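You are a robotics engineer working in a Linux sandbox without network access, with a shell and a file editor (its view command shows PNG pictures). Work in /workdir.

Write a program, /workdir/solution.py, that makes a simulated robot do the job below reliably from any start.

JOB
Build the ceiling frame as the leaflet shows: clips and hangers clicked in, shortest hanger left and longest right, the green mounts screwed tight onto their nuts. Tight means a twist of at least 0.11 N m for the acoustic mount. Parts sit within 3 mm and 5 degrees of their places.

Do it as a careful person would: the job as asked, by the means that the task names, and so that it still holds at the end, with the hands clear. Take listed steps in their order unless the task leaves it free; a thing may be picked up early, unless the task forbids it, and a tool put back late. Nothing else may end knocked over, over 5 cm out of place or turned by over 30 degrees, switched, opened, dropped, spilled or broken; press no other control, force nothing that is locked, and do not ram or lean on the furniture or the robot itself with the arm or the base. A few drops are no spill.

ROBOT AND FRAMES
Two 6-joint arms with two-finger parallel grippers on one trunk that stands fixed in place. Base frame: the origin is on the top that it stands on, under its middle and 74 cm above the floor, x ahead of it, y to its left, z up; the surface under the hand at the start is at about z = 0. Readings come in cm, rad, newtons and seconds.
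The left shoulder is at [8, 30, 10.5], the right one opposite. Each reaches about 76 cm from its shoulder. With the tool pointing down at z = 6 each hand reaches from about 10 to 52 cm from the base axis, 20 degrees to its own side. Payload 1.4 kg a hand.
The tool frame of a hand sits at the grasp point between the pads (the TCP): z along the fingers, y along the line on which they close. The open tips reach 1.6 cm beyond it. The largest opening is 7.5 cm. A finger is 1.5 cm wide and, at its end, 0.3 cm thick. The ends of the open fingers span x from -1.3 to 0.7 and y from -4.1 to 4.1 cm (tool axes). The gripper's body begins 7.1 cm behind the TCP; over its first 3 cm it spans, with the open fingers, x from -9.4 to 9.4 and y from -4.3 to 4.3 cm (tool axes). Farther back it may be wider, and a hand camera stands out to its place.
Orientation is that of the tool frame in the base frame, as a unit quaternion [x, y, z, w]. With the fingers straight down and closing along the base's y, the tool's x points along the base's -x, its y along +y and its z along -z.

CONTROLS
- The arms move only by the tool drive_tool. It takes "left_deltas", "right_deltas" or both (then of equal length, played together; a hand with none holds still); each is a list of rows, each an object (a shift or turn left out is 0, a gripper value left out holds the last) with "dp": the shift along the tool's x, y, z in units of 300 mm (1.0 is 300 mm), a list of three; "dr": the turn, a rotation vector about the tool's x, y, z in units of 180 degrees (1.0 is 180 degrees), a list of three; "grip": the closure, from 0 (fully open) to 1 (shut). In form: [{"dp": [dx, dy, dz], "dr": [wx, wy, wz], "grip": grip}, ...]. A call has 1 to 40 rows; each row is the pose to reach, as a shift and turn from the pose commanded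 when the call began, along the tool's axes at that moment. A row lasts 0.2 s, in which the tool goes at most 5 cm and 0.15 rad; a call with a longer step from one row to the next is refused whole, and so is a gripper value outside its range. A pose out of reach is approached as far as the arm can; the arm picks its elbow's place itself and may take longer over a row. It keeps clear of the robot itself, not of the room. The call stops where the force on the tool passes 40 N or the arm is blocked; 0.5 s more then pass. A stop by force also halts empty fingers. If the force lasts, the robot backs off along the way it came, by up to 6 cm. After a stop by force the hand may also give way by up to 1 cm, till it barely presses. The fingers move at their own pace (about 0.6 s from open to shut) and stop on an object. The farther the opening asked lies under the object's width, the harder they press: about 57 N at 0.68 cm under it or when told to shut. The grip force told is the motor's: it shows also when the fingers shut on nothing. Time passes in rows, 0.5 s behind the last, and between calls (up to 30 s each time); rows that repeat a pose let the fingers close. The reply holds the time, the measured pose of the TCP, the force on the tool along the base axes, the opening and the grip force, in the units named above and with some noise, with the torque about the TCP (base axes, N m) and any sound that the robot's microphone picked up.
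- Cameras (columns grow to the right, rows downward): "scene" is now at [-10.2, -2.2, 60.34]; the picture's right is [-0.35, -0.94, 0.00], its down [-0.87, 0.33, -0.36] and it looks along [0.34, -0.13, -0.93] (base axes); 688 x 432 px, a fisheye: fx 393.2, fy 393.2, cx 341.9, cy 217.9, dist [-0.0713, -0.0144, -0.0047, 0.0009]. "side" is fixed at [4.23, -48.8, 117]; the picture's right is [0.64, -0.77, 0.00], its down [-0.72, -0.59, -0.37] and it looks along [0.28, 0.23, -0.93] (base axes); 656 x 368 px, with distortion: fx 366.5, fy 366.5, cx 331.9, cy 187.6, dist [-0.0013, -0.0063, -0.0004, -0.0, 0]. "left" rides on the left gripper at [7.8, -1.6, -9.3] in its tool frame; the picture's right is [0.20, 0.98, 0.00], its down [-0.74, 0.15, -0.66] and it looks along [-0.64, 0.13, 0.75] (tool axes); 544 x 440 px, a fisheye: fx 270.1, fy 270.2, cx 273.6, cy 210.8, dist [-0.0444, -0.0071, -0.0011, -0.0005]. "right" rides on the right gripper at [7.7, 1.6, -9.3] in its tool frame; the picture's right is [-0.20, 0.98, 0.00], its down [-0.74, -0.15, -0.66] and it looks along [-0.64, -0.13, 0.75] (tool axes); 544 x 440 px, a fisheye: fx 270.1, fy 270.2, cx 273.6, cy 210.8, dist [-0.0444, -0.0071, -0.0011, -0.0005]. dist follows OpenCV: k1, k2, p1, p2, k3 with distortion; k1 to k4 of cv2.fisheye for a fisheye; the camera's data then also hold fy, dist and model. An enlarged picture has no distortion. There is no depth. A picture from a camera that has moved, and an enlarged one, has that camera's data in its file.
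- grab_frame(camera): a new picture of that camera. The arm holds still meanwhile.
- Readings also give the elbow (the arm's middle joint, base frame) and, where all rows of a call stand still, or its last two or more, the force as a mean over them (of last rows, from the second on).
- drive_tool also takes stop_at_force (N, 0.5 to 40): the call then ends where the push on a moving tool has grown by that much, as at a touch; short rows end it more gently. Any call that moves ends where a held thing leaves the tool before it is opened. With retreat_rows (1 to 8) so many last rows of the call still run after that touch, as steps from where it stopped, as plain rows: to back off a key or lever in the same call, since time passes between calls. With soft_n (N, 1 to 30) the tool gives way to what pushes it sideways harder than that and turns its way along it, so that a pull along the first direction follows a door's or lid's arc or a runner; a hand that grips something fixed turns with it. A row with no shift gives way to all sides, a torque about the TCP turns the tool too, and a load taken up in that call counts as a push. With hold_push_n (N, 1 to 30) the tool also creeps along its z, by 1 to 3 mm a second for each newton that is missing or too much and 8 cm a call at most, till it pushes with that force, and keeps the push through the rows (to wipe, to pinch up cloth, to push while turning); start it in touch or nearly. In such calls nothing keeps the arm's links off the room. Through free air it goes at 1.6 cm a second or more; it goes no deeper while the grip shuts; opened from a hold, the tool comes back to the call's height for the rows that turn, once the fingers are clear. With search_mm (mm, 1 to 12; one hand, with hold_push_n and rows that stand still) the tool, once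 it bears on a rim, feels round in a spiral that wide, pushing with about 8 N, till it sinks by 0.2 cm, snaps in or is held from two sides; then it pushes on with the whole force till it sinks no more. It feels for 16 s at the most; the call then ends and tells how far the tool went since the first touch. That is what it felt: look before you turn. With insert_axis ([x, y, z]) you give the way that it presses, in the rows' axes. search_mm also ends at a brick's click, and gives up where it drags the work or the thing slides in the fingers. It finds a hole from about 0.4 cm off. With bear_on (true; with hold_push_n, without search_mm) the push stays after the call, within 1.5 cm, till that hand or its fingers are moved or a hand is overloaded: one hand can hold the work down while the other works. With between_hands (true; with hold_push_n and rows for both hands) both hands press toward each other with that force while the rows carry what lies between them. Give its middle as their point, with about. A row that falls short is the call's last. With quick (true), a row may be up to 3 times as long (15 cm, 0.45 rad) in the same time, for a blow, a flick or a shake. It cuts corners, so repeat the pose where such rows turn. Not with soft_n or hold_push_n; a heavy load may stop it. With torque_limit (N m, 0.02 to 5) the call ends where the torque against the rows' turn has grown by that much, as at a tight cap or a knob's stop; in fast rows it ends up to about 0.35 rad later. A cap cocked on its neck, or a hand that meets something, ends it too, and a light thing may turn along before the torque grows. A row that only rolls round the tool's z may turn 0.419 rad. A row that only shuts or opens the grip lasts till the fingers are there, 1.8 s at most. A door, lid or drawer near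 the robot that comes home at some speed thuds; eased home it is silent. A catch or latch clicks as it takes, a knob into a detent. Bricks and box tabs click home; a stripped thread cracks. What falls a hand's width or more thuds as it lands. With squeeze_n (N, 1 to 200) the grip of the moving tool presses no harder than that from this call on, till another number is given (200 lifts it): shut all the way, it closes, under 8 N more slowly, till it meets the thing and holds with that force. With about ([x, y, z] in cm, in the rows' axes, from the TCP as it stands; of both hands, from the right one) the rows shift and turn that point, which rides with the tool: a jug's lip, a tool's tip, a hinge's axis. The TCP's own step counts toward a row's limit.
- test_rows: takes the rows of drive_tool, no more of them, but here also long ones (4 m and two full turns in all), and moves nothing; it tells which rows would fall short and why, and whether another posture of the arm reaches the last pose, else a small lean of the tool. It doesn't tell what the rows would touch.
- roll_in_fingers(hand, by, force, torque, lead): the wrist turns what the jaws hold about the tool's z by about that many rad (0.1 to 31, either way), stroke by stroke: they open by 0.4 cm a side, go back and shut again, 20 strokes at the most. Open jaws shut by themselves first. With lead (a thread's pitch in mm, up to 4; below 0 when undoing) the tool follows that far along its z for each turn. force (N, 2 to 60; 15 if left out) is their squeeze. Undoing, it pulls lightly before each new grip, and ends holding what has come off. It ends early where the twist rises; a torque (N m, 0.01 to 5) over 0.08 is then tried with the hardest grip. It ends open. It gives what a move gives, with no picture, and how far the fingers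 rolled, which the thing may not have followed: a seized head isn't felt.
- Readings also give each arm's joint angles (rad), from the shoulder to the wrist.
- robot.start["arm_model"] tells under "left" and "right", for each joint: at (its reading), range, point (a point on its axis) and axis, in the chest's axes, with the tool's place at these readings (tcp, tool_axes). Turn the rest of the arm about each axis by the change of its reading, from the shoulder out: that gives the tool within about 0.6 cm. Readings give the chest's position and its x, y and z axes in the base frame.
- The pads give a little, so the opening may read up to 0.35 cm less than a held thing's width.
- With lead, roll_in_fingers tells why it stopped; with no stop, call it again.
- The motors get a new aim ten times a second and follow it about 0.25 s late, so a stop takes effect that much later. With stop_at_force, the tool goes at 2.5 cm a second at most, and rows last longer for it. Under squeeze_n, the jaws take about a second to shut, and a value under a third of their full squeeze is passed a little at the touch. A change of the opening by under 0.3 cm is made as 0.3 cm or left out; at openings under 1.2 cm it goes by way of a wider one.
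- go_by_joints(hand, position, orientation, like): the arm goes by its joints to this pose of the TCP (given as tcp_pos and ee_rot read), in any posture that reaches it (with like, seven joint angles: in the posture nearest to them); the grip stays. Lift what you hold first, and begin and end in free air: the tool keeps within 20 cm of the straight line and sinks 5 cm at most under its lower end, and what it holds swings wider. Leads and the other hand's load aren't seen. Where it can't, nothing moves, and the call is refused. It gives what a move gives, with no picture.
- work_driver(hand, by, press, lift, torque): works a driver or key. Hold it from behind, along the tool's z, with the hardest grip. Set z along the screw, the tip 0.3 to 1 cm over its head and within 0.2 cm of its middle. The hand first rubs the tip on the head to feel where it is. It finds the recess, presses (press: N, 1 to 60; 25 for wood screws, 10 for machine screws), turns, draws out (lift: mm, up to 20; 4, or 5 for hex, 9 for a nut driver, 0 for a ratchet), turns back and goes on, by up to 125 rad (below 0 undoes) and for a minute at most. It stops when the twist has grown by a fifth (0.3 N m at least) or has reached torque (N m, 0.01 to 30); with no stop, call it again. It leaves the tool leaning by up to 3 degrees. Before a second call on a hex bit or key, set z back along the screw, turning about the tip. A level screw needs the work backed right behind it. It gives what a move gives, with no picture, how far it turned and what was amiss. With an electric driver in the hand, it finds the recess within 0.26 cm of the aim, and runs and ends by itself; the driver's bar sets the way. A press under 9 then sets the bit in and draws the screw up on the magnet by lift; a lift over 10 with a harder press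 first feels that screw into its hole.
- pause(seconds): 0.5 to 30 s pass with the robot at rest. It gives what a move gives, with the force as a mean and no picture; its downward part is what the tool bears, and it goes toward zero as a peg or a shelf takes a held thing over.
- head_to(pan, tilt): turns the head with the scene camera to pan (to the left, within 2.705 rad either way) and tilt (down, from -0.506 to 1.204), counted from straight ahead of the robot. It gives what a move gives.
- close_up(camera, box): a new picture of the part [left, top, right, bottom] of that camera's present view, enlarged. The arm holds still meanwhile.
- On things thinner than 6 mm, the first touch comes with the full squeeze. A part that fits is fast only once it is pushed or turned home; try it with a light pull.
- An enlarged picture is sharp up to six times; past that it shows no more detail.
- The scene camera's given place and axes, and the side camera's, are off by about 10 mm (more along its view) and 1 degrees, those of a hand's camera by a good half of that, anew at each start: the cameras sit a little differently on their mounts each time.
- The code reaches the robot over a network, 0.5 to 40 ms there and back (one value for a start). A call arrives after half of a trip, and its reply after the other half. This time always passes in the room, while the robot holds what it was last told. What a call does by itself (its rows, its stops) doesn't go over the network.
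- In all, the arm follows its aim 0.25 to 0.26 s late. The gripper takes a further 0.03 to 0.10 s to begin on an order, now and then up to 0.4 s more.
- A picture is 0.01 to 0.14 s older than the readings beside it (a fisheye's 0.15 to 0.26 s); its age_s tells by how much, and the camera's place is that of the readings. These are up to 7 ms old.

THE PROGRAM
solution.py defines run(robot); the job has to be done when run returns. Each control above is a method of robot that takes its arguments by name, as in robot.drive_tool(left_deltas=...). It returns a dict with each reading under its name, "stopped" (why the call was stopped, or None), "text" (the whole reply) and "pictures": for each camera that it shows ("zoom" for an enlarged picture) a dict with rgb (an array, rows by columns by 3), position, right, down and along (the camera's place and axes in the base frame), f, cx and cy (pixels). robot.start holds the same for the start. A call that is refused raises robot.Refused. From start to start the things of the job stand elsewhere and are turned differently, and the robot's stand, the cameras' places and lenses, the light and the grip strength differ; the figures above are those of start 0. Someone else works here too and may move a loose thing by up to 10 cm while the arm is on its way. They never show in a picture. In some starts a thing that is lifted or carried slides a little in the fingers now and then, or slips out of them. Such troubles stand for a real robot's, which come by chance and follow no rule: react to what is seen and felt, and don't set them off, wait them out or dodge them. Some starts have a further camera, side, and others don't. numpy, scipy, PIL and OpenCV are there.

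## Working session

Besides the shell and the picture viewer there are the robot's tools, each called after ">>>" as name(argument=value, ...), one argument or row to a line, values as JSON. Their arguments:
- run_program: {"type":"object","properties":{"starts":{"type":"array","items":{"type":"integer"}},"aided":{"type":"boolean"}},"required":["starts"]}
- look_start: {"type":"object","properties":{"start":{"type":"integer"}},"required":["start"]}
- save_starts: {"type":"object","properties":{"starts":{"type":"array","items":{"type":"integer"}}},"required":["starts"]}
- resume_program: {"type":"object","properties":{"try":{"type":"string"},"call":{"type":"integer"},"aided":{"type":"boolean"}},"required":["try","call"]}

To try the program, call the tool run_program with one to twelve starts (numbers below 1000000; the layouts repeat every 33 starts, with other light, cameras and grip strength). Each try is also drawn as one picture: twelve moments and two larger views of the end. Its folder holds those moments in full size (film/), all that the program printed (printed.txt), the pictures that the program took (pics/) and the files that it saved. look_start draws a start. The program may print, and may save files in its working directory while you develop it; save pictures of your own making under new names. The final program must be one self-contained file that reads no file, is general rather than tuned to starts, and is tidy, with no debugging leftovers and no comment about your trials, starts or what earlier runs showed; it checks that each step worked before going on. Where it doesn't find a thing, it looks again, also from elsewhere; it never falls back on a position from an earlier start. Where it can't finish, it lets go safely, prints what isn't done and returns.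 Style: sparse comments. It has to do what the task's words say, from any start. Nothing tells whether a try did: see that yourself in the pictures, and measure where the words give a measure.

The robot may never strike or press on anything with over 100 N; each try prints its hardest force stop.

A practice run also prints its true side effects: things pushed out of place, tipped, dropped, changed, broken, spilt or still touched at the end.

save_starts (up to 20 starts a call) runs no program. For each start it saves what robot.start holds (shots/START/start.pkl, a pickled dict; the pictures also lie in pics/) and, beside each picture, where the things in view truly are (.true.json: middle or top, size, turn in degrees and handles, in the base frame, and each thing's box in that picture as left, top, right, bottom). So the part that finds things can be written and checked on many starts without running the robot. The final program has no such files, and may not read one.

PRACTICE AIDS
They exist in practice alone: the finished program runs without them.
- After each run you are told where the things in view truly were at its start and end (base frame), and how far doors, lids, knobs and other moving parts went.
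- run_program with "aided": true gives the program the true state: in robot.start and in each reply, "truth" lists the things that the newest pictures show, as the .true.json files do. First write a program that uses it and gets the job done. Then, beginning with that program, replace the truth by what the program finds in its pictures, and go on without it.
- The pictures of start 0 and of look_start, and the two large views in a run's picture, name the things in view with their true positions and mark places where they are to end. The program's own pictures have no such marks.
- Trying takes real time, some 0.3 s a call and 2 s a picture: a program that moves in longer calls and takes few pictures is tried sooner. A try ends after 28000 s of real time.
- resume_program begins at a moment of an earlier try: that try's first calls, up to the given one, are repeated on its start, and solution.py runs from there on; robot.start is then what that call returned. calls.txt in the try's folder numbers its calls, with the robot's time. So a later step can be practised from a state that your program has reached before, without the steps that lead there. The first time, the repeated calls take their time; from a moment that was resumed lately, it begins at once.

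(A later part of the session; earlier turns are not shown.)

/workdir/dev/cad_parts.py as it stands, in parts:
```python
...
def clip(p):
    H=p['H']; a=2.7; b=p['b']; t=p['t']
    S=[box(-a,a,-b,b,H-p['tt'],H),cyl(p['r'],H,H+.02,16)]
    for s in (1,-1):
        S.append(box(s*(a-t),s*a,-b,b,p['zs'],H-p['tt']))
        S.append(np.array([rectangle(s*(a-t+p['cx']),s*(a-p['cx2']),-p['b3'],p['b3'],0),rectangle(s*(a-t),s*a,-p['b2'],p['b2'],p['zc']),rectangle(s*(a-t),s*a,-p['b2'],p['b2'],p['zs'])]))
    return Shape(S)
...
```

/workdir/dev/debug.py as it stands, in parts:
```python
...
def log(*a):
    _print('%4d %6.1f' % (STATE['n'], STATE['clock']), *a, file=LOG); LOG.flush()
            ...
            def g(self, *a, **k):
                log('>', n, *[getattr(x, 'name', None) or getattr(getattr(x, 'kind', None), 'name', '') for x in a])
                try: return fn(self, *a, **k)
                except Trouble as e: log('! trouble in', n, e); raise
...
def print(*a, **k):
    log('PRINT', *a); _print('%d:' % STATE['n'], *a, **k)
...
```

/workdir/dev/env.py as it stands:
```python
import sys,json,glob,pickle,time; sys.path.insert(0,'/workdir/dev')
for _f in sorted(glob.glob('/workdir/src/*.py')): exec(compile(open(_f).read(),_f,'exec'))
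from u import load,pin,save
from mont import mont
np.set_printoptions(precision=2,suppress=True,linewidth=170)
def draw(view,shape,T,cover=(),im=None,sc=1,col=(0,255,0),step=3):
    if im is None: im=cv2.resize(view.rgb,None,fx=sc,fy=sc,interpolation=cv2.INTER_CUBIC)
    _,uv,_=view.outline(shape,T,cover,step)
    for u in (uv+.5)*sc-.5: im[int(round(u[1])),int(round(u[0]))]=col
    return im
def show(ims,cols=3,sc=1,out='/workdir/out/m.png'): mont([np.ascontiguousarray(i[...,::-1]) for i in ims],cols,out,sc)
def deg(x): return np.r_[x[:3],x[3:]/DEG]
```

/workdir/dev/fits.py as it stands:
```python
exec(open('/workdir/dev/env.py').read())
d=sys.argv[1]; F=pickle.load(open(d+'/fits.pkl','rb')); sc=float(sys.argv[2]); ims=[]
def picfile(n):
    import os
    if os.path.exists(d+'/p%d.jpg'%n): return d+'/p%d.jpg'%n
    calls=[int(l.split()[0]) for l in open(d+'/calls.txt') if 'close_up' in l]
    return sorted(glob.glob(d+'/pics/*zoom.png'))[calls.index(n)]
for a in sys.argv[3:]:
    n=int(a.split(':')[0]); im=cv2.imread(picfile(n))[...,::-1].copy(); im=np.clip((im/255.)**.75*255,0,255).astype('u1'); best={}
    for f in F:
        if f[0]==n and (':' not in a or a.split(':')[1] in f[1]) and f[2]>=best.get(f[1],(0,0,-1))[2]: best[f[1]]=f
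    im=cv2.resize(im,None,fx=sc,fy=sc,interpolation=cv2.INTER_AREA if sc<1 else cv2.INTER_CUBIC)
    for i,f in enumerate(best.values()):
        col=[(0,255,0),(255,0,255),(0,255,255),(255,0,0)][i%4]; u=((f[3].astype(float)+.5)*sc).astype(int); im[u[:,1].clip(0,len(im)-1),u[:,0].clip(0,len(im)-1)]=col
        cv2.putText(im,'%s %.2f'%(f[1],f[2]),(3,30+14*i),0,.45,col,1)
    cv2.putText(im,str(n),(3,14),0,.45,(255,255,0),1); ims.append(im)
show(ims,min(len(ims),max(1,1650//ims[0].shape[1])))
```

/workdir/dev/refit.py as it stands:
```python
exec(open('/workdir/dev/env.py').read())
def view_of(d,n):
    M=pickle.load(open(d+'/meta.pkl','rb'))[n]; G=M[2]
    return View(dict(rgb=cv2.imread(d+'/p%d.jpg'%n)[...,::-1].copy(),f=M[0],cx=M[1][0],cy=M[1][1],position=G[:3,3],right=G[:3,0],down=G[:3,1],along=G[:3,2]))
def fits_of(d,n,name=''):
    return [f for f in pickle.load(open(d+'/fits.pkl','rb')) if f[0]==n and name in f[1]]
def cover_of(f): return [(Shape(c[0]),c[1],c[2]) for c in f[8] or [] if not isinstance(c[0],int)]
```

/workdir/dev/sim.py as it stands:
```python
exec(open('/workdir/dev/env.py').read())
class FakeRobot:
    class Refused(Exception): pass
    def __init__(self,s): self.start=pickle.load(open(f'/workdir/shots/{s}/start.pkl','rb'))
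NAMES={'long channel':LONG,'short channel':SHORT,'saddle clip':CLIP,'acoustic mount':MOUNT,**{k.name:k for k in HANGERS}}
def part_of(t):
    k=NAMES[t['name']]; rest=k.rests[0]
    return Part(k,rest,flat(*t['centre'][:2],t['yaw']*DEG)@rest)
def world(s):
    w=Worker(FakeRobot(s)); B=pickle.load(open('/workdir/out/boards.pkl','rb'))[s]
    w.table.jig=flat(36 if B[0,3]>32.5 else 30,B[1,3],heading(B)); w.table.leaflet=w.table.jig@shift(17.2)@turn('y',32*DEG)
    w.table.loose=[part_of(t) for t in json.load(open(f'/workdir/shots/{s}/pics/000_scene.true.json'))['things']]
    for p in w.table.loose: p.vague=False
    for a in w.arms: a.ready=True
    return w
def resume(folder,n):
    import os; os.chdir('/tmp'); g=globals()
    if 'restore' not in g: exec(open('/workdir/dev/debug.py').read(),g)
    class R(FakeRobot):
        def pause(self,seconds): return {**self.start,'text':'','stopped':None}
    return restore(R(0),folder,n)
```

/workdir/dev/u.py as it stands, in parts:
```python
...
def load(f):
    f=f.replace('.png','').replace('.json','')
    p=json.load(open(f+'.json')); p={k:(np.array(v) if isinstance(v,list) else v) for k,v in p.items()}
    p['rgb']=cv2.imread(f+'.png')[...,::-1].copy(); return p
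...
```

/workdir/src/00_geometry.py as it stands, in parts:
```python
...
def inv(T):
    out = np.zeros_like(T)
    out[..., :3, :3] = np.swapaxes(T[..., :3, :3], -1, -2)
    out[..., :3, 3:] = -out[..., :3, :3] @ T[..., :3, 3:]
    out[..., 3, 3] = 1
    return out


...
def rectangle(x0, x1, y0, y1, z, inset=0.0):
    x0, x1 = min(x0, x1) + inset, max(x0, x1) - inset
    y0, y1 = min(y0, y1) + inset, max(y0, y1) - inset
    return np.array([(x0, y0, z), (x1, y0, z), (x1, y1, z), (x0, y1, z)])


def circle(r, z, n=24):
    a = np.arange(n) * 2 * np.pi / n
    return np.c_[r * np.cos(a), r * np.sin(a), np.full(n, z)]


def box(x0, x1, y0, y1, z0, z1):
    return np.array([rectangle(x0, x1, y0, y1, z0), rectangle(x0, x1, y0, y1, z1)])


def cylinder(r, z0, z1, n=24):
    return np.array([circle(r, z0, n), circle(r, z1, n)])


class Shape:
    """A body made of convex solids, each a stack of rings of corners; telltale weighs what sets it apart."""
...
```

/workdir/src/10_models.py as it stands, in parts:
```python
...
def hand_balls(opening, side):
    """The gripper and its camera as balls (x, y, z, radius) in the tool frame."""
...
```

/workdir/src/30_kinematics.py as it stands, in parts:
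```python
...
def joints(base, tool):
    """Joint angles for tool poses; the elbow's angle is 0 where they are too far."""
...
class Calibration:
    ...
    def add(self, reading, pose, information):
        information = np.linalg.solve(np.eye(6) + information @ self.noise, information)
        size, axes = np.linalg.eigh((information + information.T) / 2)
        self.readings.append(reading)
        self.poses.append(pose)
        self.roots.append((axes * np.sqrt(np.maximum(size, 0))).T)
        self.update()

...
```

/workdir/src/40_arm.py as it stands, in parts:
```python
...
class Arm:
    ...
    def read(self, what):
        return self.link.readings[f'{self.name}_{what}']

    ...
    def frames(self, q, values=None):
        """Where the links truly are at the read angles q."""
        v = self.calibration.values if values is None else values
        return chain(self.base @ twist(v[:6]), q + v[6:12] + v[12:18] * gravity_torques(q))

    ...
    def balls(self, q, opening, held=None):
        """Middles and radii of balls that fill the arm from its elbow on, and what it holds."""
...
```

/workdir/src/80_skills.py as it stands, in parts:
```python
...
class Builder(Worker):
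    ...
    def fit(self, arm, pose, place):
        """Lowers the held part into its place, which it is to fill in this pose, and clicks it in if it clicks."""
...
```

>>> run_program(
  starts=[0,3,21],
)

```text
start 0: the program ran to its end; ended at 1204 s after 944 calls; force stops 0; side effects: cf hanger0 is still touched; cf mount1 is still touched; picture: runs/029_start0/film.png
truly, at the start (base frame, cm): long channel middle [33.3, -37.6, 0.9], turned 177.0 degrees; long channel middle [24.8, -46.5, 0.9], turned -3.0 degrees; short channel middle [30.0, 5.6, 0.9], turned -5.0 degrees; short channel middle [33.1, 14.6, 0.9], turned -3.0 degrees; short channel middle [25.9, 25.4, 0.9], turned -2.0 degrees; saddle clip middle [15.7, -60.3, 1.6], turned -174.0 degrees; saddle clip middle [24.7, -71.5, 1.6], turned -103.0 degrees; saddle clip middle [30.1, -55.8, 1.6], turned -113.0 degrees; saddle clip middle [32.9, -70.3, 1.6], turned 54.0 degrees; saddle clip middle [51.2, -61.1, 1.6], turned 5.0 degrees; saddle clip middle [55.6, -70.0, 1.6], turned -142.0 degrees; short hanger middle [33.0, 35.4, 1.3], turned 150.0 degrees; medium hanger middle [51.3, 27.1, 1.3], turned 9.0 degrees; long hanger middle [20.1, 35.8, 1.0], turned 151.0 degrees; acoustic mount middle [55.7, 8.6, 1.5], turned -62.0 degrees; acoustic mount middle [48.6, 10.0, 1.5], turned -17.0 degrees
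truly, at the end (base frame, cm): 
640: Setback: the medium hanger is gone
689: Setback: the fingers do not get to the long hanger
701: Setback: the fingers do not get to the long hanger
824: Setback: the mount does not go in
843: Setback: the jig is not seen from the hand
857: Setback: the jig is not seen from the hand
860: Setback: the jig is not seen from the hand
863: Setback: the jig is not seen from the hand
871: Setback: the jig is not seen from the hand
875: Setback: the jig is not seen from the hand
883: Setback: the jig is not seen from the hand
886: Setback: the jig is not seen from the hand
889: Setback: the jig is not seen from the hand
892: Setback: the jig is not seen from the hand
895: Setback: the jig is not seen from the hand
898: Setback: the jig is not seen from the hand
901: Setback: the jig is not seen from the hand
904: Setback: the jig is not seen from the hand
907: Setback: the jig is not seen from the hand
910: Setback: the jig is not seen from the hand
913: Setback: the jig is not seen from the hand
916: Setback: the jig is not seen from the hand
919: Setback: the jig is not seen from the hand
922: Setback: the jig is not seen from the hand
935: Setback: the jig is not seen from the hand
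939: Setback: the jig is not seen from the hand
943: Setback: the mount is not seen in the fingers
944: Not done: mount, mount, mount
real 1877 s, cpu 174 s

start 3: the program ran to its end; ended at 1029 s after 742 calls; force stops 0; side effects: none; picture: runs/029_start3/film.png
truly, at the start (base frame, cm): long channel middle [32.7, -33.3, 0.9], turned 0.0 degrees; long channel middle [37.6, -42.4, 0.9], turned -6.0 degrees; short channel middle [34.5, 11.0, 0.9], turned 0.0 degrees; short channel middle [35.4, 19.8, 0.9], turned 0.0 degrees; short channel middle [41.1, 29.4, 0.9], turned -4.0 degrees; saddle clip middle [11.4, -44.7, 1.6], turned -70.0 degrees; saddle clip middle [10.2, -56.9, 1.6], turned -9.0 degrees; saddle clip middle [32.4, -53.2, 1.6], turned -117.0 degrees; saddle clip middle [16.2, -68.0, 1.6], turned -65.0 degrees; saddle clip middle [49.4, -51.2, 1.6], turned -105.0 degrees; saddle clip middle [44.7, -59.3, 1.6], turned -58.0 degrees; short hanger middle [32.7, 38.8, 1.3], turned -8.0 degrees; medium hanger middle [50.1, 38.4, 1.3], turned -7.0 degrees; long hanger middle [19.6, 35.3, 1.0], turned 24.0 degrees; acoustic mount middle [51.1, 15.1, 1.5], turned 4.0 degrees; acoustic mount middle [51.0, 22.1, 1.5], turned -98.0 degrees
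truly, at the end (base frame, cm): long channel middle [43.2, -12.0, 2.1], turned -90.0 degrees; long channel middle [28.8, -12.0, 2.1], turned 90.0 degrees; short channel middle [36.1, -22.5, 3.9], turned 0.0 degrees; short channel middle [36.0, -1.5, 3.9], turned 0.0 degrees; short channel middle [36.0, -12.0, 3.9], turned 0.0 degrees; saddle clip middle [28.8, -1.5, 3.5], turned -90.0 degrees; saddle clip middle [28.8, -22.5, 3.5], turned 91.0 degrees; saddle clip middle [28.8, -12.0, 3.5], turned -89.0 degrees; saddle clip middle [43.2, -22.5, 3.5], turned 90.0 degrees; saddle clip middle [43.2, -12.0, 3.5], turned -89.0 degrees; saddle clip middle [43.2, -1.5, 3.5], turned -90.0 degrees; short hanger middle [36.0, -1.5, 7.0], turned 0.0 degrees; medium hanger middle [50.1, 38.4, 1.3], turned -7.0 degrees; long hanger middle [19.6, 35.3, 1.0], turned 24.0 degrees; acoustic mount middle [51.1, 15.1, 1.5], turned 4.0 degrees; acoustic mount middle [51.0, 22.1, 1.5], turned -98.0 degrees
203: Setback: the long channel does not go in
742: Not done: medium hanger, long hanger, mount, mount, mount
real 1319 s, cpu 124 s

start 21: the program ran to its end; ended at 1943 s after 1254 calls; force stops 0; side effects: none; picture: runs/029_start21/film.png
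truly, at the start (base frame, cm): long channel middle [34.9, -51.0, 0.9], turned 1.0 degrees; long channel middle [41.0, -58.3, 0.9], turned 0.0 degrees; short channel middle [34.2, 1.7, 0.9], turned -178.0 degrees; short channel middle [10.4, 6.7, 0.9], turned 99.0 degrees; short channel middle [28.1, 9.1, 0.9], turned -4.0 degrees; saddle clip middle [23.9, -69.5, 1.6], turned -92.0 degrees; saddle clip middle [11.0, -80.3, 1.6], turned 46.0 degrees; saddle clip middle [20.6, -61.0, 1.6], turned -123.0 degrees; saddle clip middle [30.0, -83.3, 1.6], turned 63.0 degrees; saddle clip middle [53.8, -73.2, 1.6], turned -82.0 degrees; saddle clip middle [45.6, -72.8, 1.6], turned 174.0 degrees; short hanger middle [37.1, 26.6, 1.3], turned 129.0 degrees; medium hanger middle [49.7, 20.9, 1.3], turned 31.0 degrees; long hanger middle [17.7, 29.0, 1.0], turned 115.0 degrees; acoustic mount middle [53.1, -1.1, 1.5], turned -29.0 degrees; acoustic mount middle [52.0, 10.0, 1.5], turned -176.0 degrees
truly, at the end (base frame, cm): long channel middle [28.8, -27.0, 2.1], turned 90.0 degrees; long channel middle [43.2, -27.0, 2.1], turned -90.0 degrees; short channel middle [36.0, -27.0, 3.9], turned 180.0 degrees; short channel middle [36.0, -16.5, 3.9], turned 0.0 degrees; short channel middle [36.0, -37.5, 3.9], turned 0.0 degrees; saddle clip middle [28.8, -16.5, 3.5], turned -89.0 degrees; saddle clip middle [28.8, -37.5, 3.5], turned 90.0 degrees; saddle clip middle [28.8, -27.0, 3.5], turned -90.0 degrees; saddle clip middle [43.2, -16.5, 3.5], turned 90.0 degrees; saddle clip middle [43.2, -37.5, 3.5], turned -89.0 degrees; saddle clip middle [43.2, -27.0, 3.5], turned 90.0 degrees; short hanger middle [36.0, -16.5, 7.0], turned 0.0 degrees; medium hanger middle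 [36.0, -27.0, 8.0], turned -180.0 degrees; long hanger middle [36.0, -37.5, 9.0], turned 0.0 degrees; acoustic mount middle [36.0, -16.5, 11.0], turned -26.0 degrees; acoustic mount middle [36.0, -27.0, 13.0], turned -178.0 degrees
185: Setback: the long channel is gone
523: Setback: the clip is gone
718: Setback: the fingers do not get to the long hanger
730: Setback: the fingers do not get to the long hanger
760: Setback: the long hanger is gone
777: Setback: the fingers do not get to the long hanger
789: Setback: the fingers do not get to the long hanger
793: Setback: the long hanger is gone
811: Setback: the fingers do not get to the long hanger
823: Setback: the fingers do not get to the long hanger
832: Setback: the fingers do not get to the long hanger
845: Setback: the fingers do not get to the long hanger
857: Setback: the fingers do not get to the long hanger
969: Setback: the mount does not go in
1054: Setback: the mount does not go in
1254: The ceiling frame is built.
real 2592 s, cpu 168 s
```

```bash
cd /workdir; tail -12 runs/029_start3/log.txt | cut -c1-200; grep -c HOP runs/029_start3/log.txt; grep "HOP" runs/029_start3/log.txt | tail -28 | cut -c1-150 | head -8
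```

```text
 737 1020.4  . drive l 13  [48.24 36.36 10.92] F [-1.5 -1.3 -1.6] M [ 0.03  0.02 -0.05] w 7.5 0.0 
 738 1020.4  fit left pic 738 long hanger s 0.29 n 328 p -18 sur 2.6 [ 0.15  0.11 -0.16 -1.41 -2.21 -0.45]
 738 1020.4  fit left pic 738 short hanger s 0.36 n 289 p 0 sur 2.6 [ 0.3   0.32 -0.19 -0.55  1.58  0.34]
 738 1020.4  fit left pic 738 medium hanger s 0.50 n 320 p 27 sur 0.7 [-0.01  0.19 -0.28 -0.34 -0.21 -0.23]
 739 1024.1  . drive l 13  [28.67 36.86 13.4 ] F [ 2.  -0.3  1.8] M [0.   0.04 0.02] w 7.5 0.2 
 740 1026.5  . drive l 9  [20.72 33.34  9.48] F [-0.4 -0.7  0.3] M [-0.01  0.02  0.01] w 7.5 0.1 
 741 1026.5  fit left pic 741 long hanger s 0.46 n 354 p 24 sur 1.1 [ 0.14  0.25 -0.6   0.21  0.07  0.08]
 741 1026.5  fit left pic 741 short hanger s 0.31 n 327 p -3 sur 1.1 [ 0.1   0.37 -0.43  1.52  0.48  0.23]
 741 1026.5  fit left pic 741 medium hanger s 0.32 n 346 p 1 sur 1.0 [ 0.01  0.35 -0.44  2.21  0.2   0.04]
 741 1026.5 KNOWN mmo(50,14) mmo(49,22) mha(48,38) mmo(62,17) lha(18,35) missing []
 742 1029.4  . drive l 9  [27.9  37.   13.07] F [ 0.6 -0.3  0. ] M [-0.01  0.01  0.02] w 7.5 0.0 
 742 1029.4 PRINT Not done: medium hanger, long hanger, mount, mount, mount
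41
 344  462.2 HOP clip right [ 31.  -53.7   1.5] lean 6 to [ 27.1 -12.4   5.1] lean 6 w 5.4 PLACE cost 2.8
 353  472.7 HOP clip right [ 30.9 -53.7   1.5] lean 6 to [ 27.1 -12.4   5.1] lean 6 w 5.4 PLACE cost 2.7
 375  502.2 HOP clip right [  9.8 -45.    1.5] lean 6 to [27.1 -1.9  5.1] lean 6 w 5.4 PLACE cost 2.9
 384  513.0 HOP clip right [ 10.1 -45.    1.5] lean 6 to [27.1 -1.9  5.1] lean 6 w 5.4 PLACE cost 2.8
 412  548.2 HOP clip right [ 14.7 -68.7   1.5] lean 6 to [ 41.5 -22.8   5.1] lean 6 w 5.4 PLACE cost 2.9
 421  561.0 HOP clip right [ 14.5 -68.5   1.5] lean 6 to [ 41.5 -22.8   5.1] lean 6 w 5.4 PLACE cost 2.8
 446  595.6 HOP clip right [ 48.3 -51.9   1.5] lean 12 to [ 41.4 -12.3   5.1] lean 12 w 5.4 PLACE cost 3.0
 455  605.5 HOP clip right [ 48.1 -51.6   1.5] lean 12 to [ 41.4 -12.3   5.1] lean 12 w 5.4 PLACE cost 2.8
```

View /workdir/runs/029_start21/film.png

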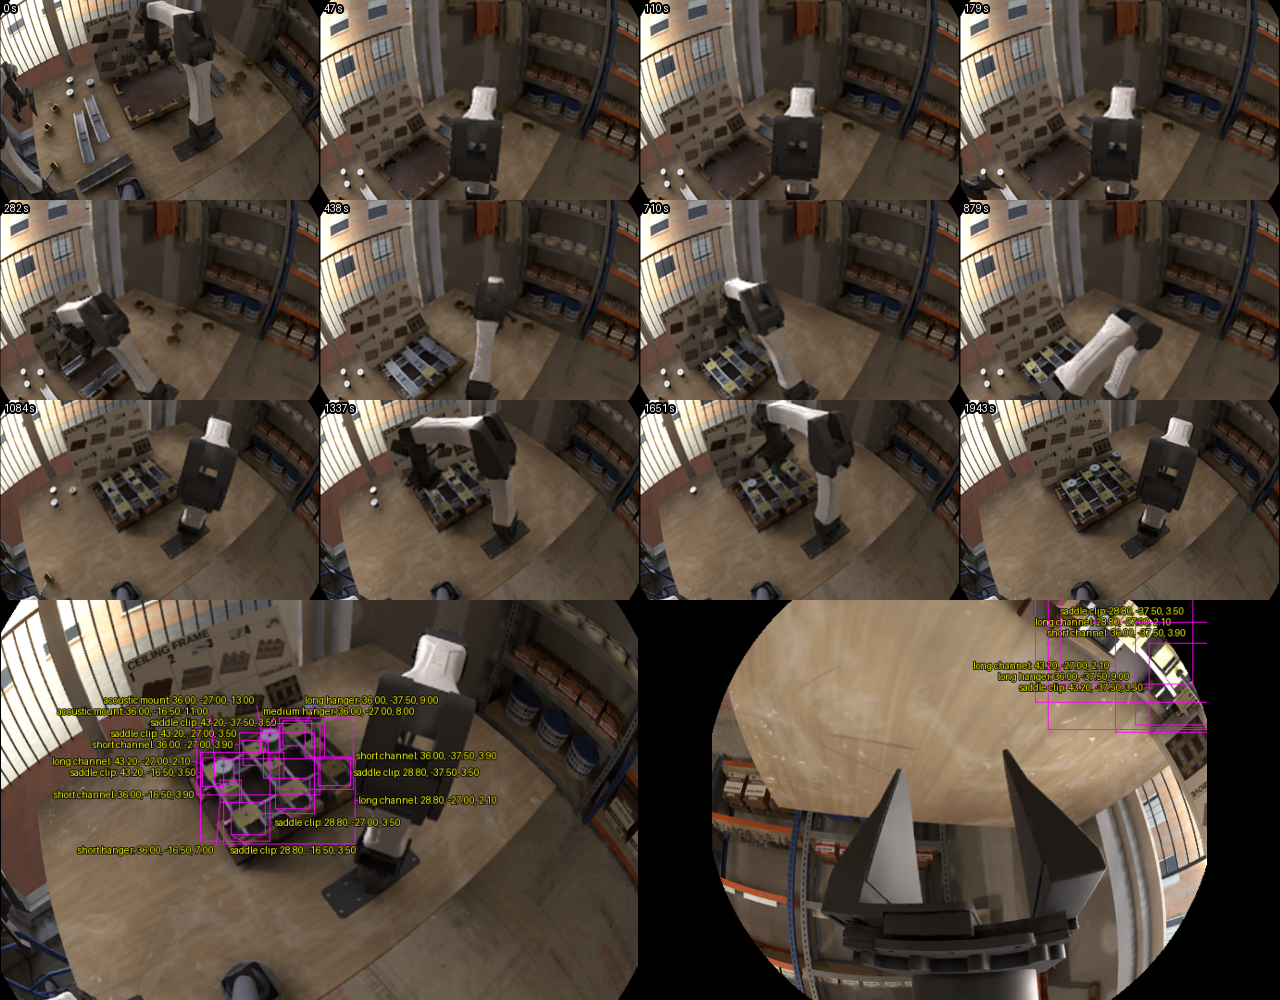

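```bash
cd /workdir; grep "HOP\|KNOWN\|hanger" runs/029_start3/log.txt | awk '{$1=$1};1' | awk '$1>490' | cut -c1-120 | cut -d' ' -f1,3-16 | grep -v "s 0.[0-3]" | head -40
```

```text
492 HOP clip right [ 43.6 -59.5 1.5] lean 18 to [41.3 -1.8 5. ]
512 HOP short hanger left [30.6 38.6 1.3] lean 2 to [28.5 33.5 2.5] lean
513 > pick left short hanger
515 fit left pic 515 short hanger s 0.45 n 346 p 25 sur 2.2
517 fit left pic 517 short hanger s 0.49 n 366 p 35 sur 2.0
522 fit left pic 522 short hanger s 0.40 n 364 p 9 sur 2.1
522 fit left pic 522 short hanger s 0.44 n 391 p 20 sur 0.5
523 HOP short hanger left [31. 38.4 1.3] lean 2 to [28.3 26.3 2.5] lean
525 fit left pic 525 short hanger s 0.50 n 393 p 26 sur 2.0
539 HOP short hanger left [29.1 28.7 1.3] lean 38 to [14. -2.5 7. ]
539 > pick left short hanger
541 fit left pic 541 short hanger s 0.53 n 351 p 32 sur 1.5
543 fit left pic 543 short hanger s 0.55 n 365 p 41 sur 1.2
547 fit left pic 547 short hanger s 0.54 n 367 p 32 sur 1.0
548 HOP short hanger left [29.1 29.4 1.3] lean 38 to [13. 4.3 7. ]
550 fit left pic 550 short hanger s 0.47 n 370 p 17 sur 0.4
550 fit left pic 550 short hanger s 0.48 n 370 p 17 sur 0.1
562 HOP short hanger right [13.2 2.8 3.8] lean 18 to [34.1 -1.8 10.3] lean
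563 > pick right short hanger
565 fit right pic 565 short hanger s 0.51 n 356 p 35 sur 3.0
567 fit right pic 567 short hanger s 0.50 n 409 p 40 sur 2.5
567 fit right pic 567 long hanger s 0.41 n 388 p -0 sur 2.2
571 fit right pic 571 short hanger s 0.48 n 396 p 22 sur 0.7
571 fit right pic 571 short hanger s 0.48 n 396 p 22 sur 0.2
572 HOP short hanger right [13.2 3.5 3.8] lean 18 to [34.1 -1.8 10.3] lean
574 fit right pic 574 short hanger s 0.54 n 325 p 26 sur 0.2
577 fit right pic 577 short hanger s 0.51 n 333 p 28 sur 0.1
582 fit right pic 582 short hanger s 0.52 n 346 p 34 sur 0.2
587 fit right pic 587 short hanger s 0.53 n 347 p 29 sur 0.5
600 HOP medium hanger left [48.5 38.2 1.3] lean 18 to [27.1 42.8 2.4] lean
601 > pick left medium hanger
603 fit left pic 603 medium hanger s 0.45 n 295 p 8 sur 2.3
603 fit left pic 603 short hanger s 0.40 n 287 p 0 sur 2.2
603 fit left pic 603 long hanger s 0.46 n 303 p 20 sur 3.2
609 fit left pic 609 medium hanger s 0.46 n 340 p 20 sur 1.6
612 fit left pic 612 long hanger s 0.40 n 347 p 18 sur 2.0
612 KNOWN mmo(50,14) mmo(49,22) mha(48,38) mmo(62,17) lha(17,35) missing []
613 HOP medium hanger left [48.4 38.2 1.3] lean 18 to [25.5 17.2 2.4] lean
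613 > pick left medium hanger
615 fit left pic 615 medium hanger s 0.41 n 311 p 3 sur 1.6
```

```bash
cd /workdir; python3 dev/fits.py runs/029_start3 1.0 603:medium 615:medium 603:long; grep "fit left pic 603\|fit left pic 615" runs/029_start3/log.txt | cut -c1-150
```

```text
 603  800.1  fit left pic 603 medium hanger s 0.45 n 295 p 8 sur 2.3 [ 0.26 -0.22  0.38  0.36  1.27 -0.19]
 603  800.1  fit left pic 603 short hanger s 0.40 n 287 p 0 sur 2.2 [ 0.25 -0.22  0.38  0.34  1.23 -0.2 ]
 603  800.1  fit left pic 603 long hanger s 0.46 n 303 p 20 sur 3.2 [ 0.37 -0.23  0.29 -0.01  2.1   0.09]
 615  820.5  fit left pic 615 medium hanger s 0.41 n 311 p 3 sur 1.6 [-0.    0.04  0.26  1.01  1.23 -0.2 ]
 615  820.5  fit left pic 615 short hanger s 0.39 n 305 p 1 sur 1.7 [-0.    0.04  0.26  1.03  1.26 -0.2 ]
 615  820.5  fit left pic 615 long hanger s 0.41 n 325 p 13 sur 2.2 [0.16 0.03 0.17 0.51 1.59 0.26]
```

View /workdir/out/m.png

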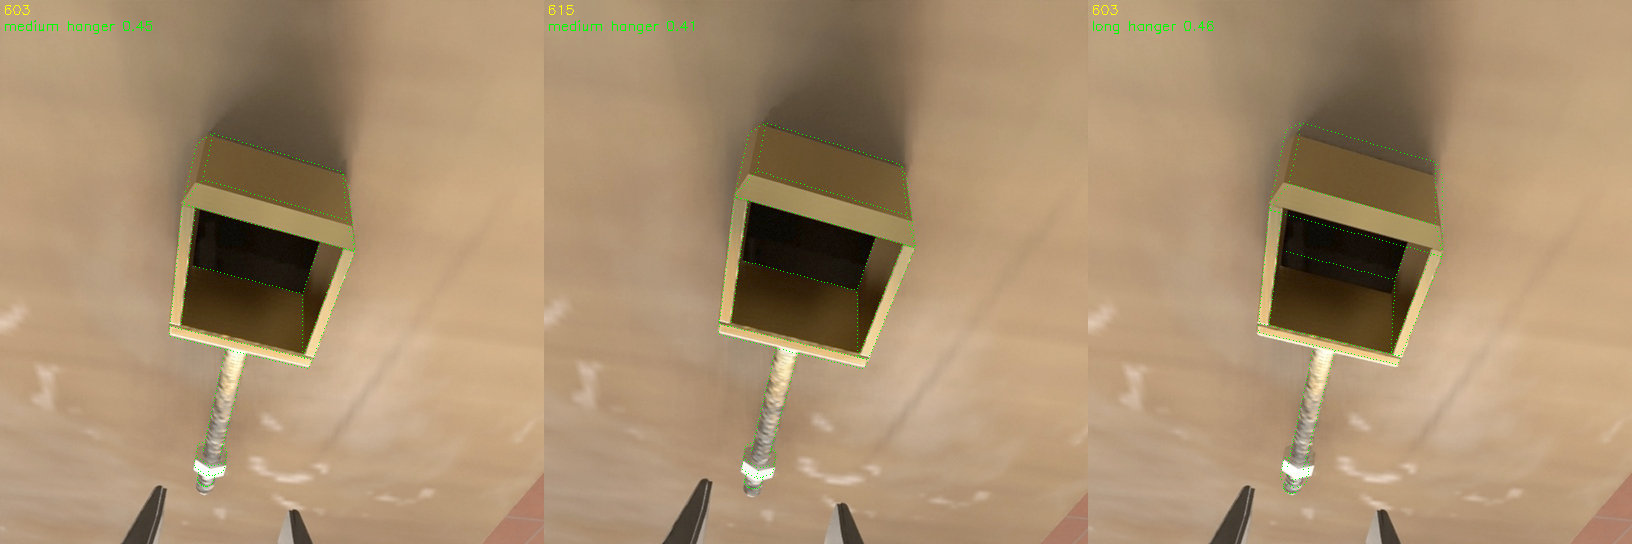

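```bash
cd /workdir; cat > /tmp/hm.py <<'E'
exec(open('/workdir/dev/refit.py').read())
from scipy.optimize import minimize
def hs(length,inset=.3,t0=.35,h=3.13,t1=.26,wall=.24,hx=1.3,hy=1.7,n0=.5,nt=1.0,r=.29):
    return Shape([np.array([rectangle(-hx,hx,-hy,hy,0,inset),rectangle(-hx,hx,-hy,hy,t0)]),box(-hx,hx,hy-wall,hy,t0,h-t1),box(-hx,hx,wall-hy,-hy,t0,h-t1),box(-hx,hx,-hy,hy,h-t1,h),cylinder(.575,h,h+n0,6),cylinder(.575,length-nt-.5,length-nt,6),np.array([circle(r,h+n0),circle(r,length-.12),circle(.2,length)])])
data=[]
for d in ('runs/029_start3','runs/029_start21','runs/029_start0'):
    seen=set()
    for f in pickle.load(open(d+'/fits.pkl','rb')):
        if 'hanger' in f[1] and f[2]>0.47 and f[8] is not None and np.linalg.norm(f[6][:3,3])<20 and f[0] not in seen:
            best=max((g for g in fits_of(d,f[0],'hanger')),key=lambda g:g[2]); seen.add(f[0])
            data.append((d,best))
print(len(data)); data=data[::max(1,len(data)//24)]
V=[(view_of(d,f[0]),f,cover_of(f),{'s':7.5,'m':9.5,'l':11.5}[f[1][0]]) for d,f in data]
base=dict(inset=.3,t0=.35,h=3.13,t1=.26,wall=.24,hx=1.3,hy=1.7,n0=.5,nt=1.0,r=.29)
def score(p):
    S={L:hs(L,**p) for L in (7.5,9.5,11.5)}
    return np.mean([v.fit(S[L],f[4],f[5],c,f[6],4).score for v,f,c,L in V])
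cur=score(base); print(cur)
for step in (.05,.03,.02):
  for k in base:
    if k in('hx','hy') : continue
    for sg in (1,-1):
        imp=False
        while True:
            p={**base,k:base[k]+sg*step}; s=score(p)
            if s>cur+2e-4: base,cur,imp=p,s,True
            else: break
        if imp: break
  print(round(cur,4),{k:round(v,2) for k,v in base.items()},flush=True)
E
timeout 550 python3 /tmp/hm.py
```

```text
68
0.5345185385206692
0.5373 {'inset': 0.3, 't0': 0.4, 'h': 3.13, 't1': 0.26, 'wall': 0.24, 'hx': 1.3, 'hy': 1.7, 'n0': 0.5, 'nt': 1.05, 'r': 0.29}
0.5478 {'inset': 0.36, 't0': 0.4, 'h': 3.1, 't1': 0.26, 'wall': 0.24, 'hx': 1.3, 'hy': 1.7, 'n0': 0.5, 'nt': 1.08, 'r': 0.29}
0.5549 {'inset': 0.36, 't0': 0.4, 'h': 3.08, 't1': 0.26, 'wall': 0.24, 'hx': 1.3, 'hy': 1.7, 'n0': 0.5, 'nt': 1.1, 'r': 0.27}
```

```bash
cd /workdir; awk '$1>=676 && $1<=704' runs/029_start0/log.txt | grep -v "short hanger\|medium hanger" | cut -c1-170
```

```text
 676  883.5  . drive r 6  [ 34.5  -17.1   16.37] F [-1.5 -1.  -1.6] M [0.   0.02 0.  ] w 1.97 0.1 
 677  884.5 HOP long hanger left [20.8 36.8  1.1] lean 28 to [16.6  1.5  7.4] lean 68 w 0.6 spot cost 8.1
 678  887.6  . drive r 11  [ 18.56 -49.49  13.64] F [ 1.   1.  -0.2] M [-0.03  0.   -0.03] w 1.97 0.0 
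 678  887.6 > pick left long hanger 
 679  892.4  . drive l 21  [16.66 38.33  5.68] F [-0.2  0.   0.1] M [ 0.    0.02 -0.03] w 2.79 0.1 
 680  892.4  fit left pic 680 long hanger s 0.50 n 273 p 17 sur 3.3 [ 0.72  0.55 -0.52  0.15 -0.29  0.39]
 681  893.4  . drive l 6  [16.66 38.33  5.67] F [0.2 1.2 0.3] M [ 0.01  0.03 -0.03] w 2.79 0.0 left hand out of reach, approached as far as the arm can: row 1 (row 1: the
 682  894.1  . drive l 6  [16.66 38.33  5.67] F [ 0.2 -0.4  0.6] M [ 0.01  0.   -0.01] w 2.79 0.1 left hand out of reach, approached as far as the arm can: row 1 (row 1: 
 683  894.8  . drive l 6  [16.66 38.32  5.67] F [ 0.8 -0.2 -0.2] M [ 0.02 -0.02  0.  ] w 2.79 0.1 left hand out of reach, approached as far as the arm can: row 1 (row 1: 
 684  895.5  . drive l 6  [16.66 38.32  5.67] F [ 0.3 -0.1  0.1] M [-0.02 -0.01 -0.05] w 2.79 0.1 left hand out of reach, approached as far as the arm can: row 1 (row 1: 
 685  895.5  fit left pic 685 long hanger s 0.49 n 266 p 15 sur 3.2 [ 0.72  0.39 -0.18  0.13 -0.31  0.39]
 686  896.6  . drive l 9  [16.66 38.32  5.67] F [ 0.2 -0.2  0.1] M [-0.02  0.01 -0.01] w 2.79 0.0 left hand out of reach, approached as far as the arm can: row 1 (row 1: 
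 687  897.3  . drive l 9  [16.66 38.32  5.67] F [-0.1 -0.4  0.3] M [ 0.03  0.   -0.02] w 2.79 0.1 left hand out of reach, approached as far as the arm can: row 1 (row 1: 
 688  898.0  . drive l 9  [16.65 38.32  5.67] F [-0.5  0.2 -0.9] M [ 0.04  0.01 -0.04] w 2.79 0.1 left hand out of reach, approached as far as the arm can: row 1 (row 1: 
 689  898.7  . drive l 9  [16.65 38.32  5.67] F [1.6 0.4 0. ] M [-0.03  0.03 -0.04] w 2.79 0.1 left hand out of reach, approached as far as the arm can: row 1 (row 1: the
 689  898.7 ! trouble in pick the fingers do not get to the long hanger
 689  898.7 PRINT Setback: the fingers do not get to the long hanger
 690  899.7 HOP long hanger left [21.1 36.4  1.1] lean 28 to [11.7 -6.6  7.4] lean 68 w 0.6 spot cost 10.1
 690  899.7 > pick left long hanger 
 691  900.8  . drive l 1  [16.65 38.31  5.67] F [-0.6  0.3 -0.3] M [ 0.01  0.04 -0.04] w 2.79 0.1 left hand out of reach, approached as far as the arm can: row 1 (row 1: 
 692  900.8  fit left pic 692 long hanger s 0.50 n 264 p 15 sur 3.2 [ 0.7   0.36 -0.06  0.13 -0.29  0.4 ]
 693  901.9  . drive l 6  [16.65 38.31  5.66] F [ 0.7  0.1 -0.3] M [ 0.    0.01 -0.02] w 2.79 0.1 left hand out of reach, approached as far as the arm can: row 1 (row 1: 
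 694  902.6  . drive l 6  [16.65 38.31  5.66] F [ 0.5 -0.4  1. ] M [ 0.01  0.   -0.02] w 2.79 0.0 left hand out of reach, approached as far as the arm can: row 1 (row 1: 
 695  903.3  . drive l 6  [16.65 38.31  5.66] F [ 0.3  0.6 -0.3] M [ 0.04  0.01 -0.02] w 2.79 0.1 left hand out of reach, approached as far as the arm can: row 1 (row 1: 
 696  904.0  . drive l 6  [16.65 38.31  5.66] F [ 0.6 -0.3  0.1] M [ 0.05  0.03 -0.04] w 2.79 0.0 left hand out of reach, approached as far as the arm can: row 1 (row 1: 
 697  904.0  fit left pic 697 long hanger s 0.52 n 262 p 19 sur 3.1 [ 0.69  0.34  0.    0.13 -0.39  0.39]
 698  905.0  . drive l 9  [16.65 38.3   5.66] F [ 0.2 -0.3  1. ] M [0.02 0.02 0.  ] w 2.79 0.0 left hand out of reach, approached as far as the arm can: row 1 (row 1: the
 699  905.7  . drive l 9  [16.65 38.3   5.66] F [0.2 0.3 1. ] M [ 0.01  0.02 -0.02] w 2.79 0.0 left hand out of reach, approached as far as the arm can: row 1 (row 1: the
 700  906.5  . drive l 9  [16.65 38.3   5.66] F [ 0.3 -0.1 -0.5] M [ 0.01 -0.03 -0.02] w 2.79 0.1 left hand out of reach, approached as far as the arm can: row 1 (row 1: 
 701  907.2  . drive l 9  [16.65 38.3   5.66] F [ 0.1 -1.2  0.2] M [ 0.01  0.01 -0.01] w 2.79 0.0 left hand out of reach, approached as far as the arm can: row 1 (row 1: 
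 701  907.2 ! trouble in pick the fingers do not get to the long hanger
 701  907.2 PRINT Setback: the fingers do not get to the long hanger
 702  908.2 HOP long hanger left [21.1 36.4  1.1] lean 4 to [28.9 37.8  2.1] lean 4 w 0.6 spot cost 10.6
 702  908.2 > pick left long hanger 
 703  910.1  . drive l 5  [19.17 36.44  6.14] F [-1.3  0.7 -1.6] M [ 0.01 -0.03 -0.05] w 2.79 0.0 
 704  910.1  fit left pic 704 long hanger s 0.47 n 292 p 24 sur 2.3 [ 0.35  0.04  0.21  0.08 -0.23 -1.02]
```

```bash
cd /workdir; grep -h -o "hand out of reach.*" runs/*/log.txt | sed 's/[0-9.]\+/N/g' | cut -c1-230 | sort | uniq -c | sort -rn | head; grep -h "out of reach" runs/029_start0/log.txt | head -1 | cut -c100-600;  grep -h "out of reach" runs/029_start21/log.txt | awk '{print $1,$4,$5,$6,$7,$8,$9,$10}' | awk 'NR%4==1' | head -20
```

```text
     91 hand out of reach, approached as far as the arm can: row N (row N: the arm would meet the robot's body; short by N cm and N rad)
     15 hand out of reach, approached as far as the arm can: row N (row N: joint N at its end (N is at the shoulder); short by N cm and N rad)
      1 hand out of reach, approached as far as the arm can: row N (row N: joint N at its end (N is at the shoulder); short by N cm and N rad) | stops so far: N
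 hand out of reach, approached as far as the arm can: row 1 (row 1: the arm would meet the robot's body; short by 0.6 cm and 0.0 rad)
710 drive l 6 [17.01 30.29 6.11] F
715 drive l 8 [16.96 30.28 6.08] F
722 drive l 6 [16.49 31.54 4.72] F
727 drive l 7 [16.47 31.47 4.64] F
734 drive l 5 [17.35 29.38 4.13] F
769 drive l 6 [16.54 31.31 4.78] F
774 drive l 7 [16.54 31.3 4.78] F
781 drive l 5 [17.36 29.66 6.05] F
786 drive l 8 [17.34 29.66 6.04] F
803 drive l 5 [17.07 30.26 6.02] F
808 drive l 8 [17.06 30.25 6.02] F
813 drive l 4 [17.05 30.3 5.98] F
818 drive l 9 [17.07 30.37 6.02] F
823 drive l 9 [17.07 30.37 6.01] F
831 drive l 4 [17.22 29.47 3.91] F
839 drive l 4 [16.61 31.33 4.65] F
844 drive l 7 [16.61 31.32 4.65] F
851 drive l 3 [17.37 29.31 4.24] F
856 drive l 5 [17.36 29.31 4.24] F
```

```bash
cd /workdir; cat > /tmp/t.py <<'E'
exec(open('/workdir/dev/sim.py').read())
import re
w=world(0); arm=w.arms[0]; arm.calibration.values[:]=0
for d in ('029_start0','029_start21'):
    M=pickle.load(open(f'/workdir/runs/{d}/meta.pkl','rb')); last=None
    for l in open(f'/workdir/runs/{d}/log.txt'):
        n=int(l.split()[0])
        if "robot's body" in l and n+1 in M:
            q=joints(arm.base,M[n+1][2]@inv(arm.mount))
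            if last is not None and np.abs(q-last).max()<.02: continue
            last=q; mid,r=arm.balls(q,2.8); F=arm.frames(q); sh,el=F[1][:3,3],F[2][:3,3]; off=mid-sh; up=el-sh; al=np.clip(off@up/26.4**2,0,1)
            own=np.linalg.norm(off-al[:,None]*up,axis=1)-r; ax=np.hypot(mid[:,0]-6,mid[:,1]-30)-r; i=own[6:].argmin()+6; j=ax[4:].argmin()+4
            print(d[4:],n,q,'tcp',F[6][:3,3],'upper %.1f ball %d z %.1f'%(own[i],i,mid[i,2]),'axis %.1f ball %d z %.1f'%(ax[j],j,mid[j,2]),'link',own[3:6].round(1))
print(len(r)); print(hand_balls(2.8,1)[28:])
E
python3 /tmp/t.py; grep -h "joint . at its end" runs/029*/log.txt | cut -c1-60,150-260 | head -16
```

```text
start0 684 [ 1.52 -0.37  2.33  1.41  0.43 -1.03] tcp [16.73 38.34  5.66] upper 5.9 ball 36 z 12.7 axis 7.4 ball 36 z 12.7 link [ 9.2 13.8  9.6]
start21 713 [ 0.53 -0.63  2.28  1.54  0.06 -1.41] tcp [16.99 30.23  6.09] upper 5.2 ball 28 z 11.0 axis 5.8 ball 36 z 14.7 link [ 9.8 14.6  9.9]
start21 725 [ 1.18 -0.13  2.33  1.46  0.41 -0.68] tcp [16.52 31.49  4.73] upper 4.4 ball 36 z 11.0 axis 6.2 ball 36 z 11.0 link [ 9.2 13.8  9.4]
start21 737 [ 0.02 -0.55  2.3   1.53 -0.19 -1.94] tcp [17.38 29.35  4.11] upper 5.0 ball 39 z 14.3 axis 5.7 ball 39 z 14.3 link [ 9.7 14.4  9.7]
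start21 772 [ 1.18 -0.14  2.34  1.45  0.42 -0.67] tcp [16.55 31.26  4.77] upper 4.2 ball 36 z 11.0 axis 6.0 ball 36 z 11.0 link [ 9.1 13.7  9.2]
start21 784 [ 0.46 -0.63  2.28  1.54  0.06 -1.5 ] tcp [17.37 29.64  6.06] upper 5.4 ball 28 z 11.0 axis 6.1 ball 36 z 14.7 link [ 9.8 14.6  9.9]
start21 806 [ 0.51 -0.63  2.28  1.54  0.06 -1.43] tcp [17.11 30.2   6.02] upper 5.3 ball 28 z 10.9 axis 5.9 ball 36 z 14.7 link [ 9.8 14.6  9.9]
start21 813 [ 0.56 -0.61  2.28  1.53  0.08 -1.39] tcp [17.11 30.31  6.  ] upper 5.3 ball 28 z 10.8 axis 5.9 ball 36 z 14.6 link [ 9.8 14.6  9.9]
start21 827 [ 0.03 -0.54  2.3   1.53 -0.19 -1.94] tcp [17.32 29.42  4.02] upper 5.1 ball 39 z 14.3 axis 5.7 ball 39 z 14.3 link [ 9.6 14.4  9.7]
start21 840 [ 1.17 -0.14  2.34  1.45  0.42 -0.69] tcp [16.67 31.29  4.65] upper 4.3 ball 36 z 10.9 axis 6.1 ball 36 z 10.9 link [ 9.1 13.6  9.2]
start21 852 [ 0.01 -0.55  2.29  1.54 -0.19 -1.96] tcp [17.38 29.26  4.23] upper 5.0 ball 39 z 14.5 axis 5.6 ball 39 z 14.5 link [ 9.7 14.4  9.7]
43
[[ -1.2  -3.2  -8.6   2. ]
 [ -1.2   0.   -8.6   2. ]
 [ -1.2   3.2  -8.6   2. ]
 [ -7.6  -3.2  -8.6   2. ]
 [ -7.6   0.   -8.6   2. ]
 [ -7.6   3.2  -8.6   2. ]
 [ -4.4   0.  -12.    3.6]
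 [  3.5  -0.8 -12.5   1.6]
 [  8.4  -1.7  -9.8   2.3]]
 873 1121.9  . drive l 5  [35.43 -6.37 14.42] F [ 5.4 -0.2 2rm can: row 2 (row 2: joint 4 at its end (1 is at the shoulder); short by 0.7 cm and 0.0 rad)
 888 1139.8  . drive l 4  [35.44 -6.32 14.39] F [ 5.1 -2.5 2rm can: row 2 (row 2: joint 4 at its end (1 is at the shoulder); short by 0.5 cm and 0.087 rad)
 894 1146.5  . drive l 4  [35.48 -6.31 14.4 ] F [ 5.5 -3.2 1rm can: row 1 (row 1: joint 4 at its end (1 is at the shoulder); short by 0.5 cm and 0.087 rad)
 897 1149.7  . drive l 1  [35.49 -6.31 14.4 ] F [ 2.7 -2.2 1rm can: row 1 (row 1: joint 4 at its end (1 is at the shoulder); short by 0.8 cm and 0.0 rad)
 900 1152.8  . drive l 4  [35.48 -6.24 14.45] F [ 4.3 -2.6 1rm can: row 1 (row 1: joint 4 at its end (1 is at the shoulder); short by 0.3 cm and 0.052 rad)
 903 1155.8  . drive l 1  [35.5  -6.25 14.48] F [ 6.9 -5.8 2rm can: row 1 (row 1: joint 4 at its end (1 is at the shoulder); short by 0.8 cm and 0.017 rad)
 906 1159.0  . drive l 3  [35.49 -6.24 14.46] F [ 6.  -6.4 2rm can: row 1 (row 1: joint 4 at its end (1 is at the shoulder); short by 0.5 cm and 0.087 rad)
 909 1162.1  . drive l 1  [35.52 -6.24 14.46] F [ 3.9 -3.  1rm can: row 1 (row 1: joint 4 at its end (1 is at the shoulder); short by 0.7 cm and 0.035 rad)
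 912 1165.2  . drive l 3  [35.51 -6.23 14.46] F [ 5.1 -5.4 1rm can: row 1 (row 1: joint 4 at its end (1 is at the shoulder); short by 0.4 cm and 0.052 rad)
 915 1168.3  . drive l 1  [35.55 -6.28 14.39] F [ 3.1 -3.9 1rm can: row 1 (row 1: joint 4 at its end (1 is at the shoulder); short by 0.6 cm and 0.035 rad)
 918 1171.4  . drive l 3  [35.52 -6.25 14.4 ] F [ 5.6 -4.  1rm can: row 1 (row 1: joint 4 at its end (1 is at the shoulder); short by 0.5 cm and 0.052 rad)
 921 1174.3  . drive l 1  [35.57 -6.28 14.41] F [ 3.6 -4.1 1rm can: row 1 (row 1: joint 4 at its end (1 is at the shoulder); short by 0.6 cm and 0.052 rad)
 924 1177.5  . drive l 3  [35.54 -6.26 14.42] F [ 6.9 -6.9 2rm can: row 1 (row 1: joint 4 at its end (1 is at the shoulder); short by 0.5 cm and 0.052 rad)
 937 1192.2  . drive l 5  [35.43 -6.26 13.8 ] F [ 7.5 -5.1 2rm can: row 1 (row 1: joint 4 at its end (1 is at the shoulder); short by 1.0 cm and 0.0 rad)
1029 1463.0  . drive r 5  [ 35.96 -16.78  15.86] F [-0.3 -0.e arm can: row 4 (row 4: joint 4 at its end (1 is at the shoulder); short by 0.6 cm and 0.0 rad)
```

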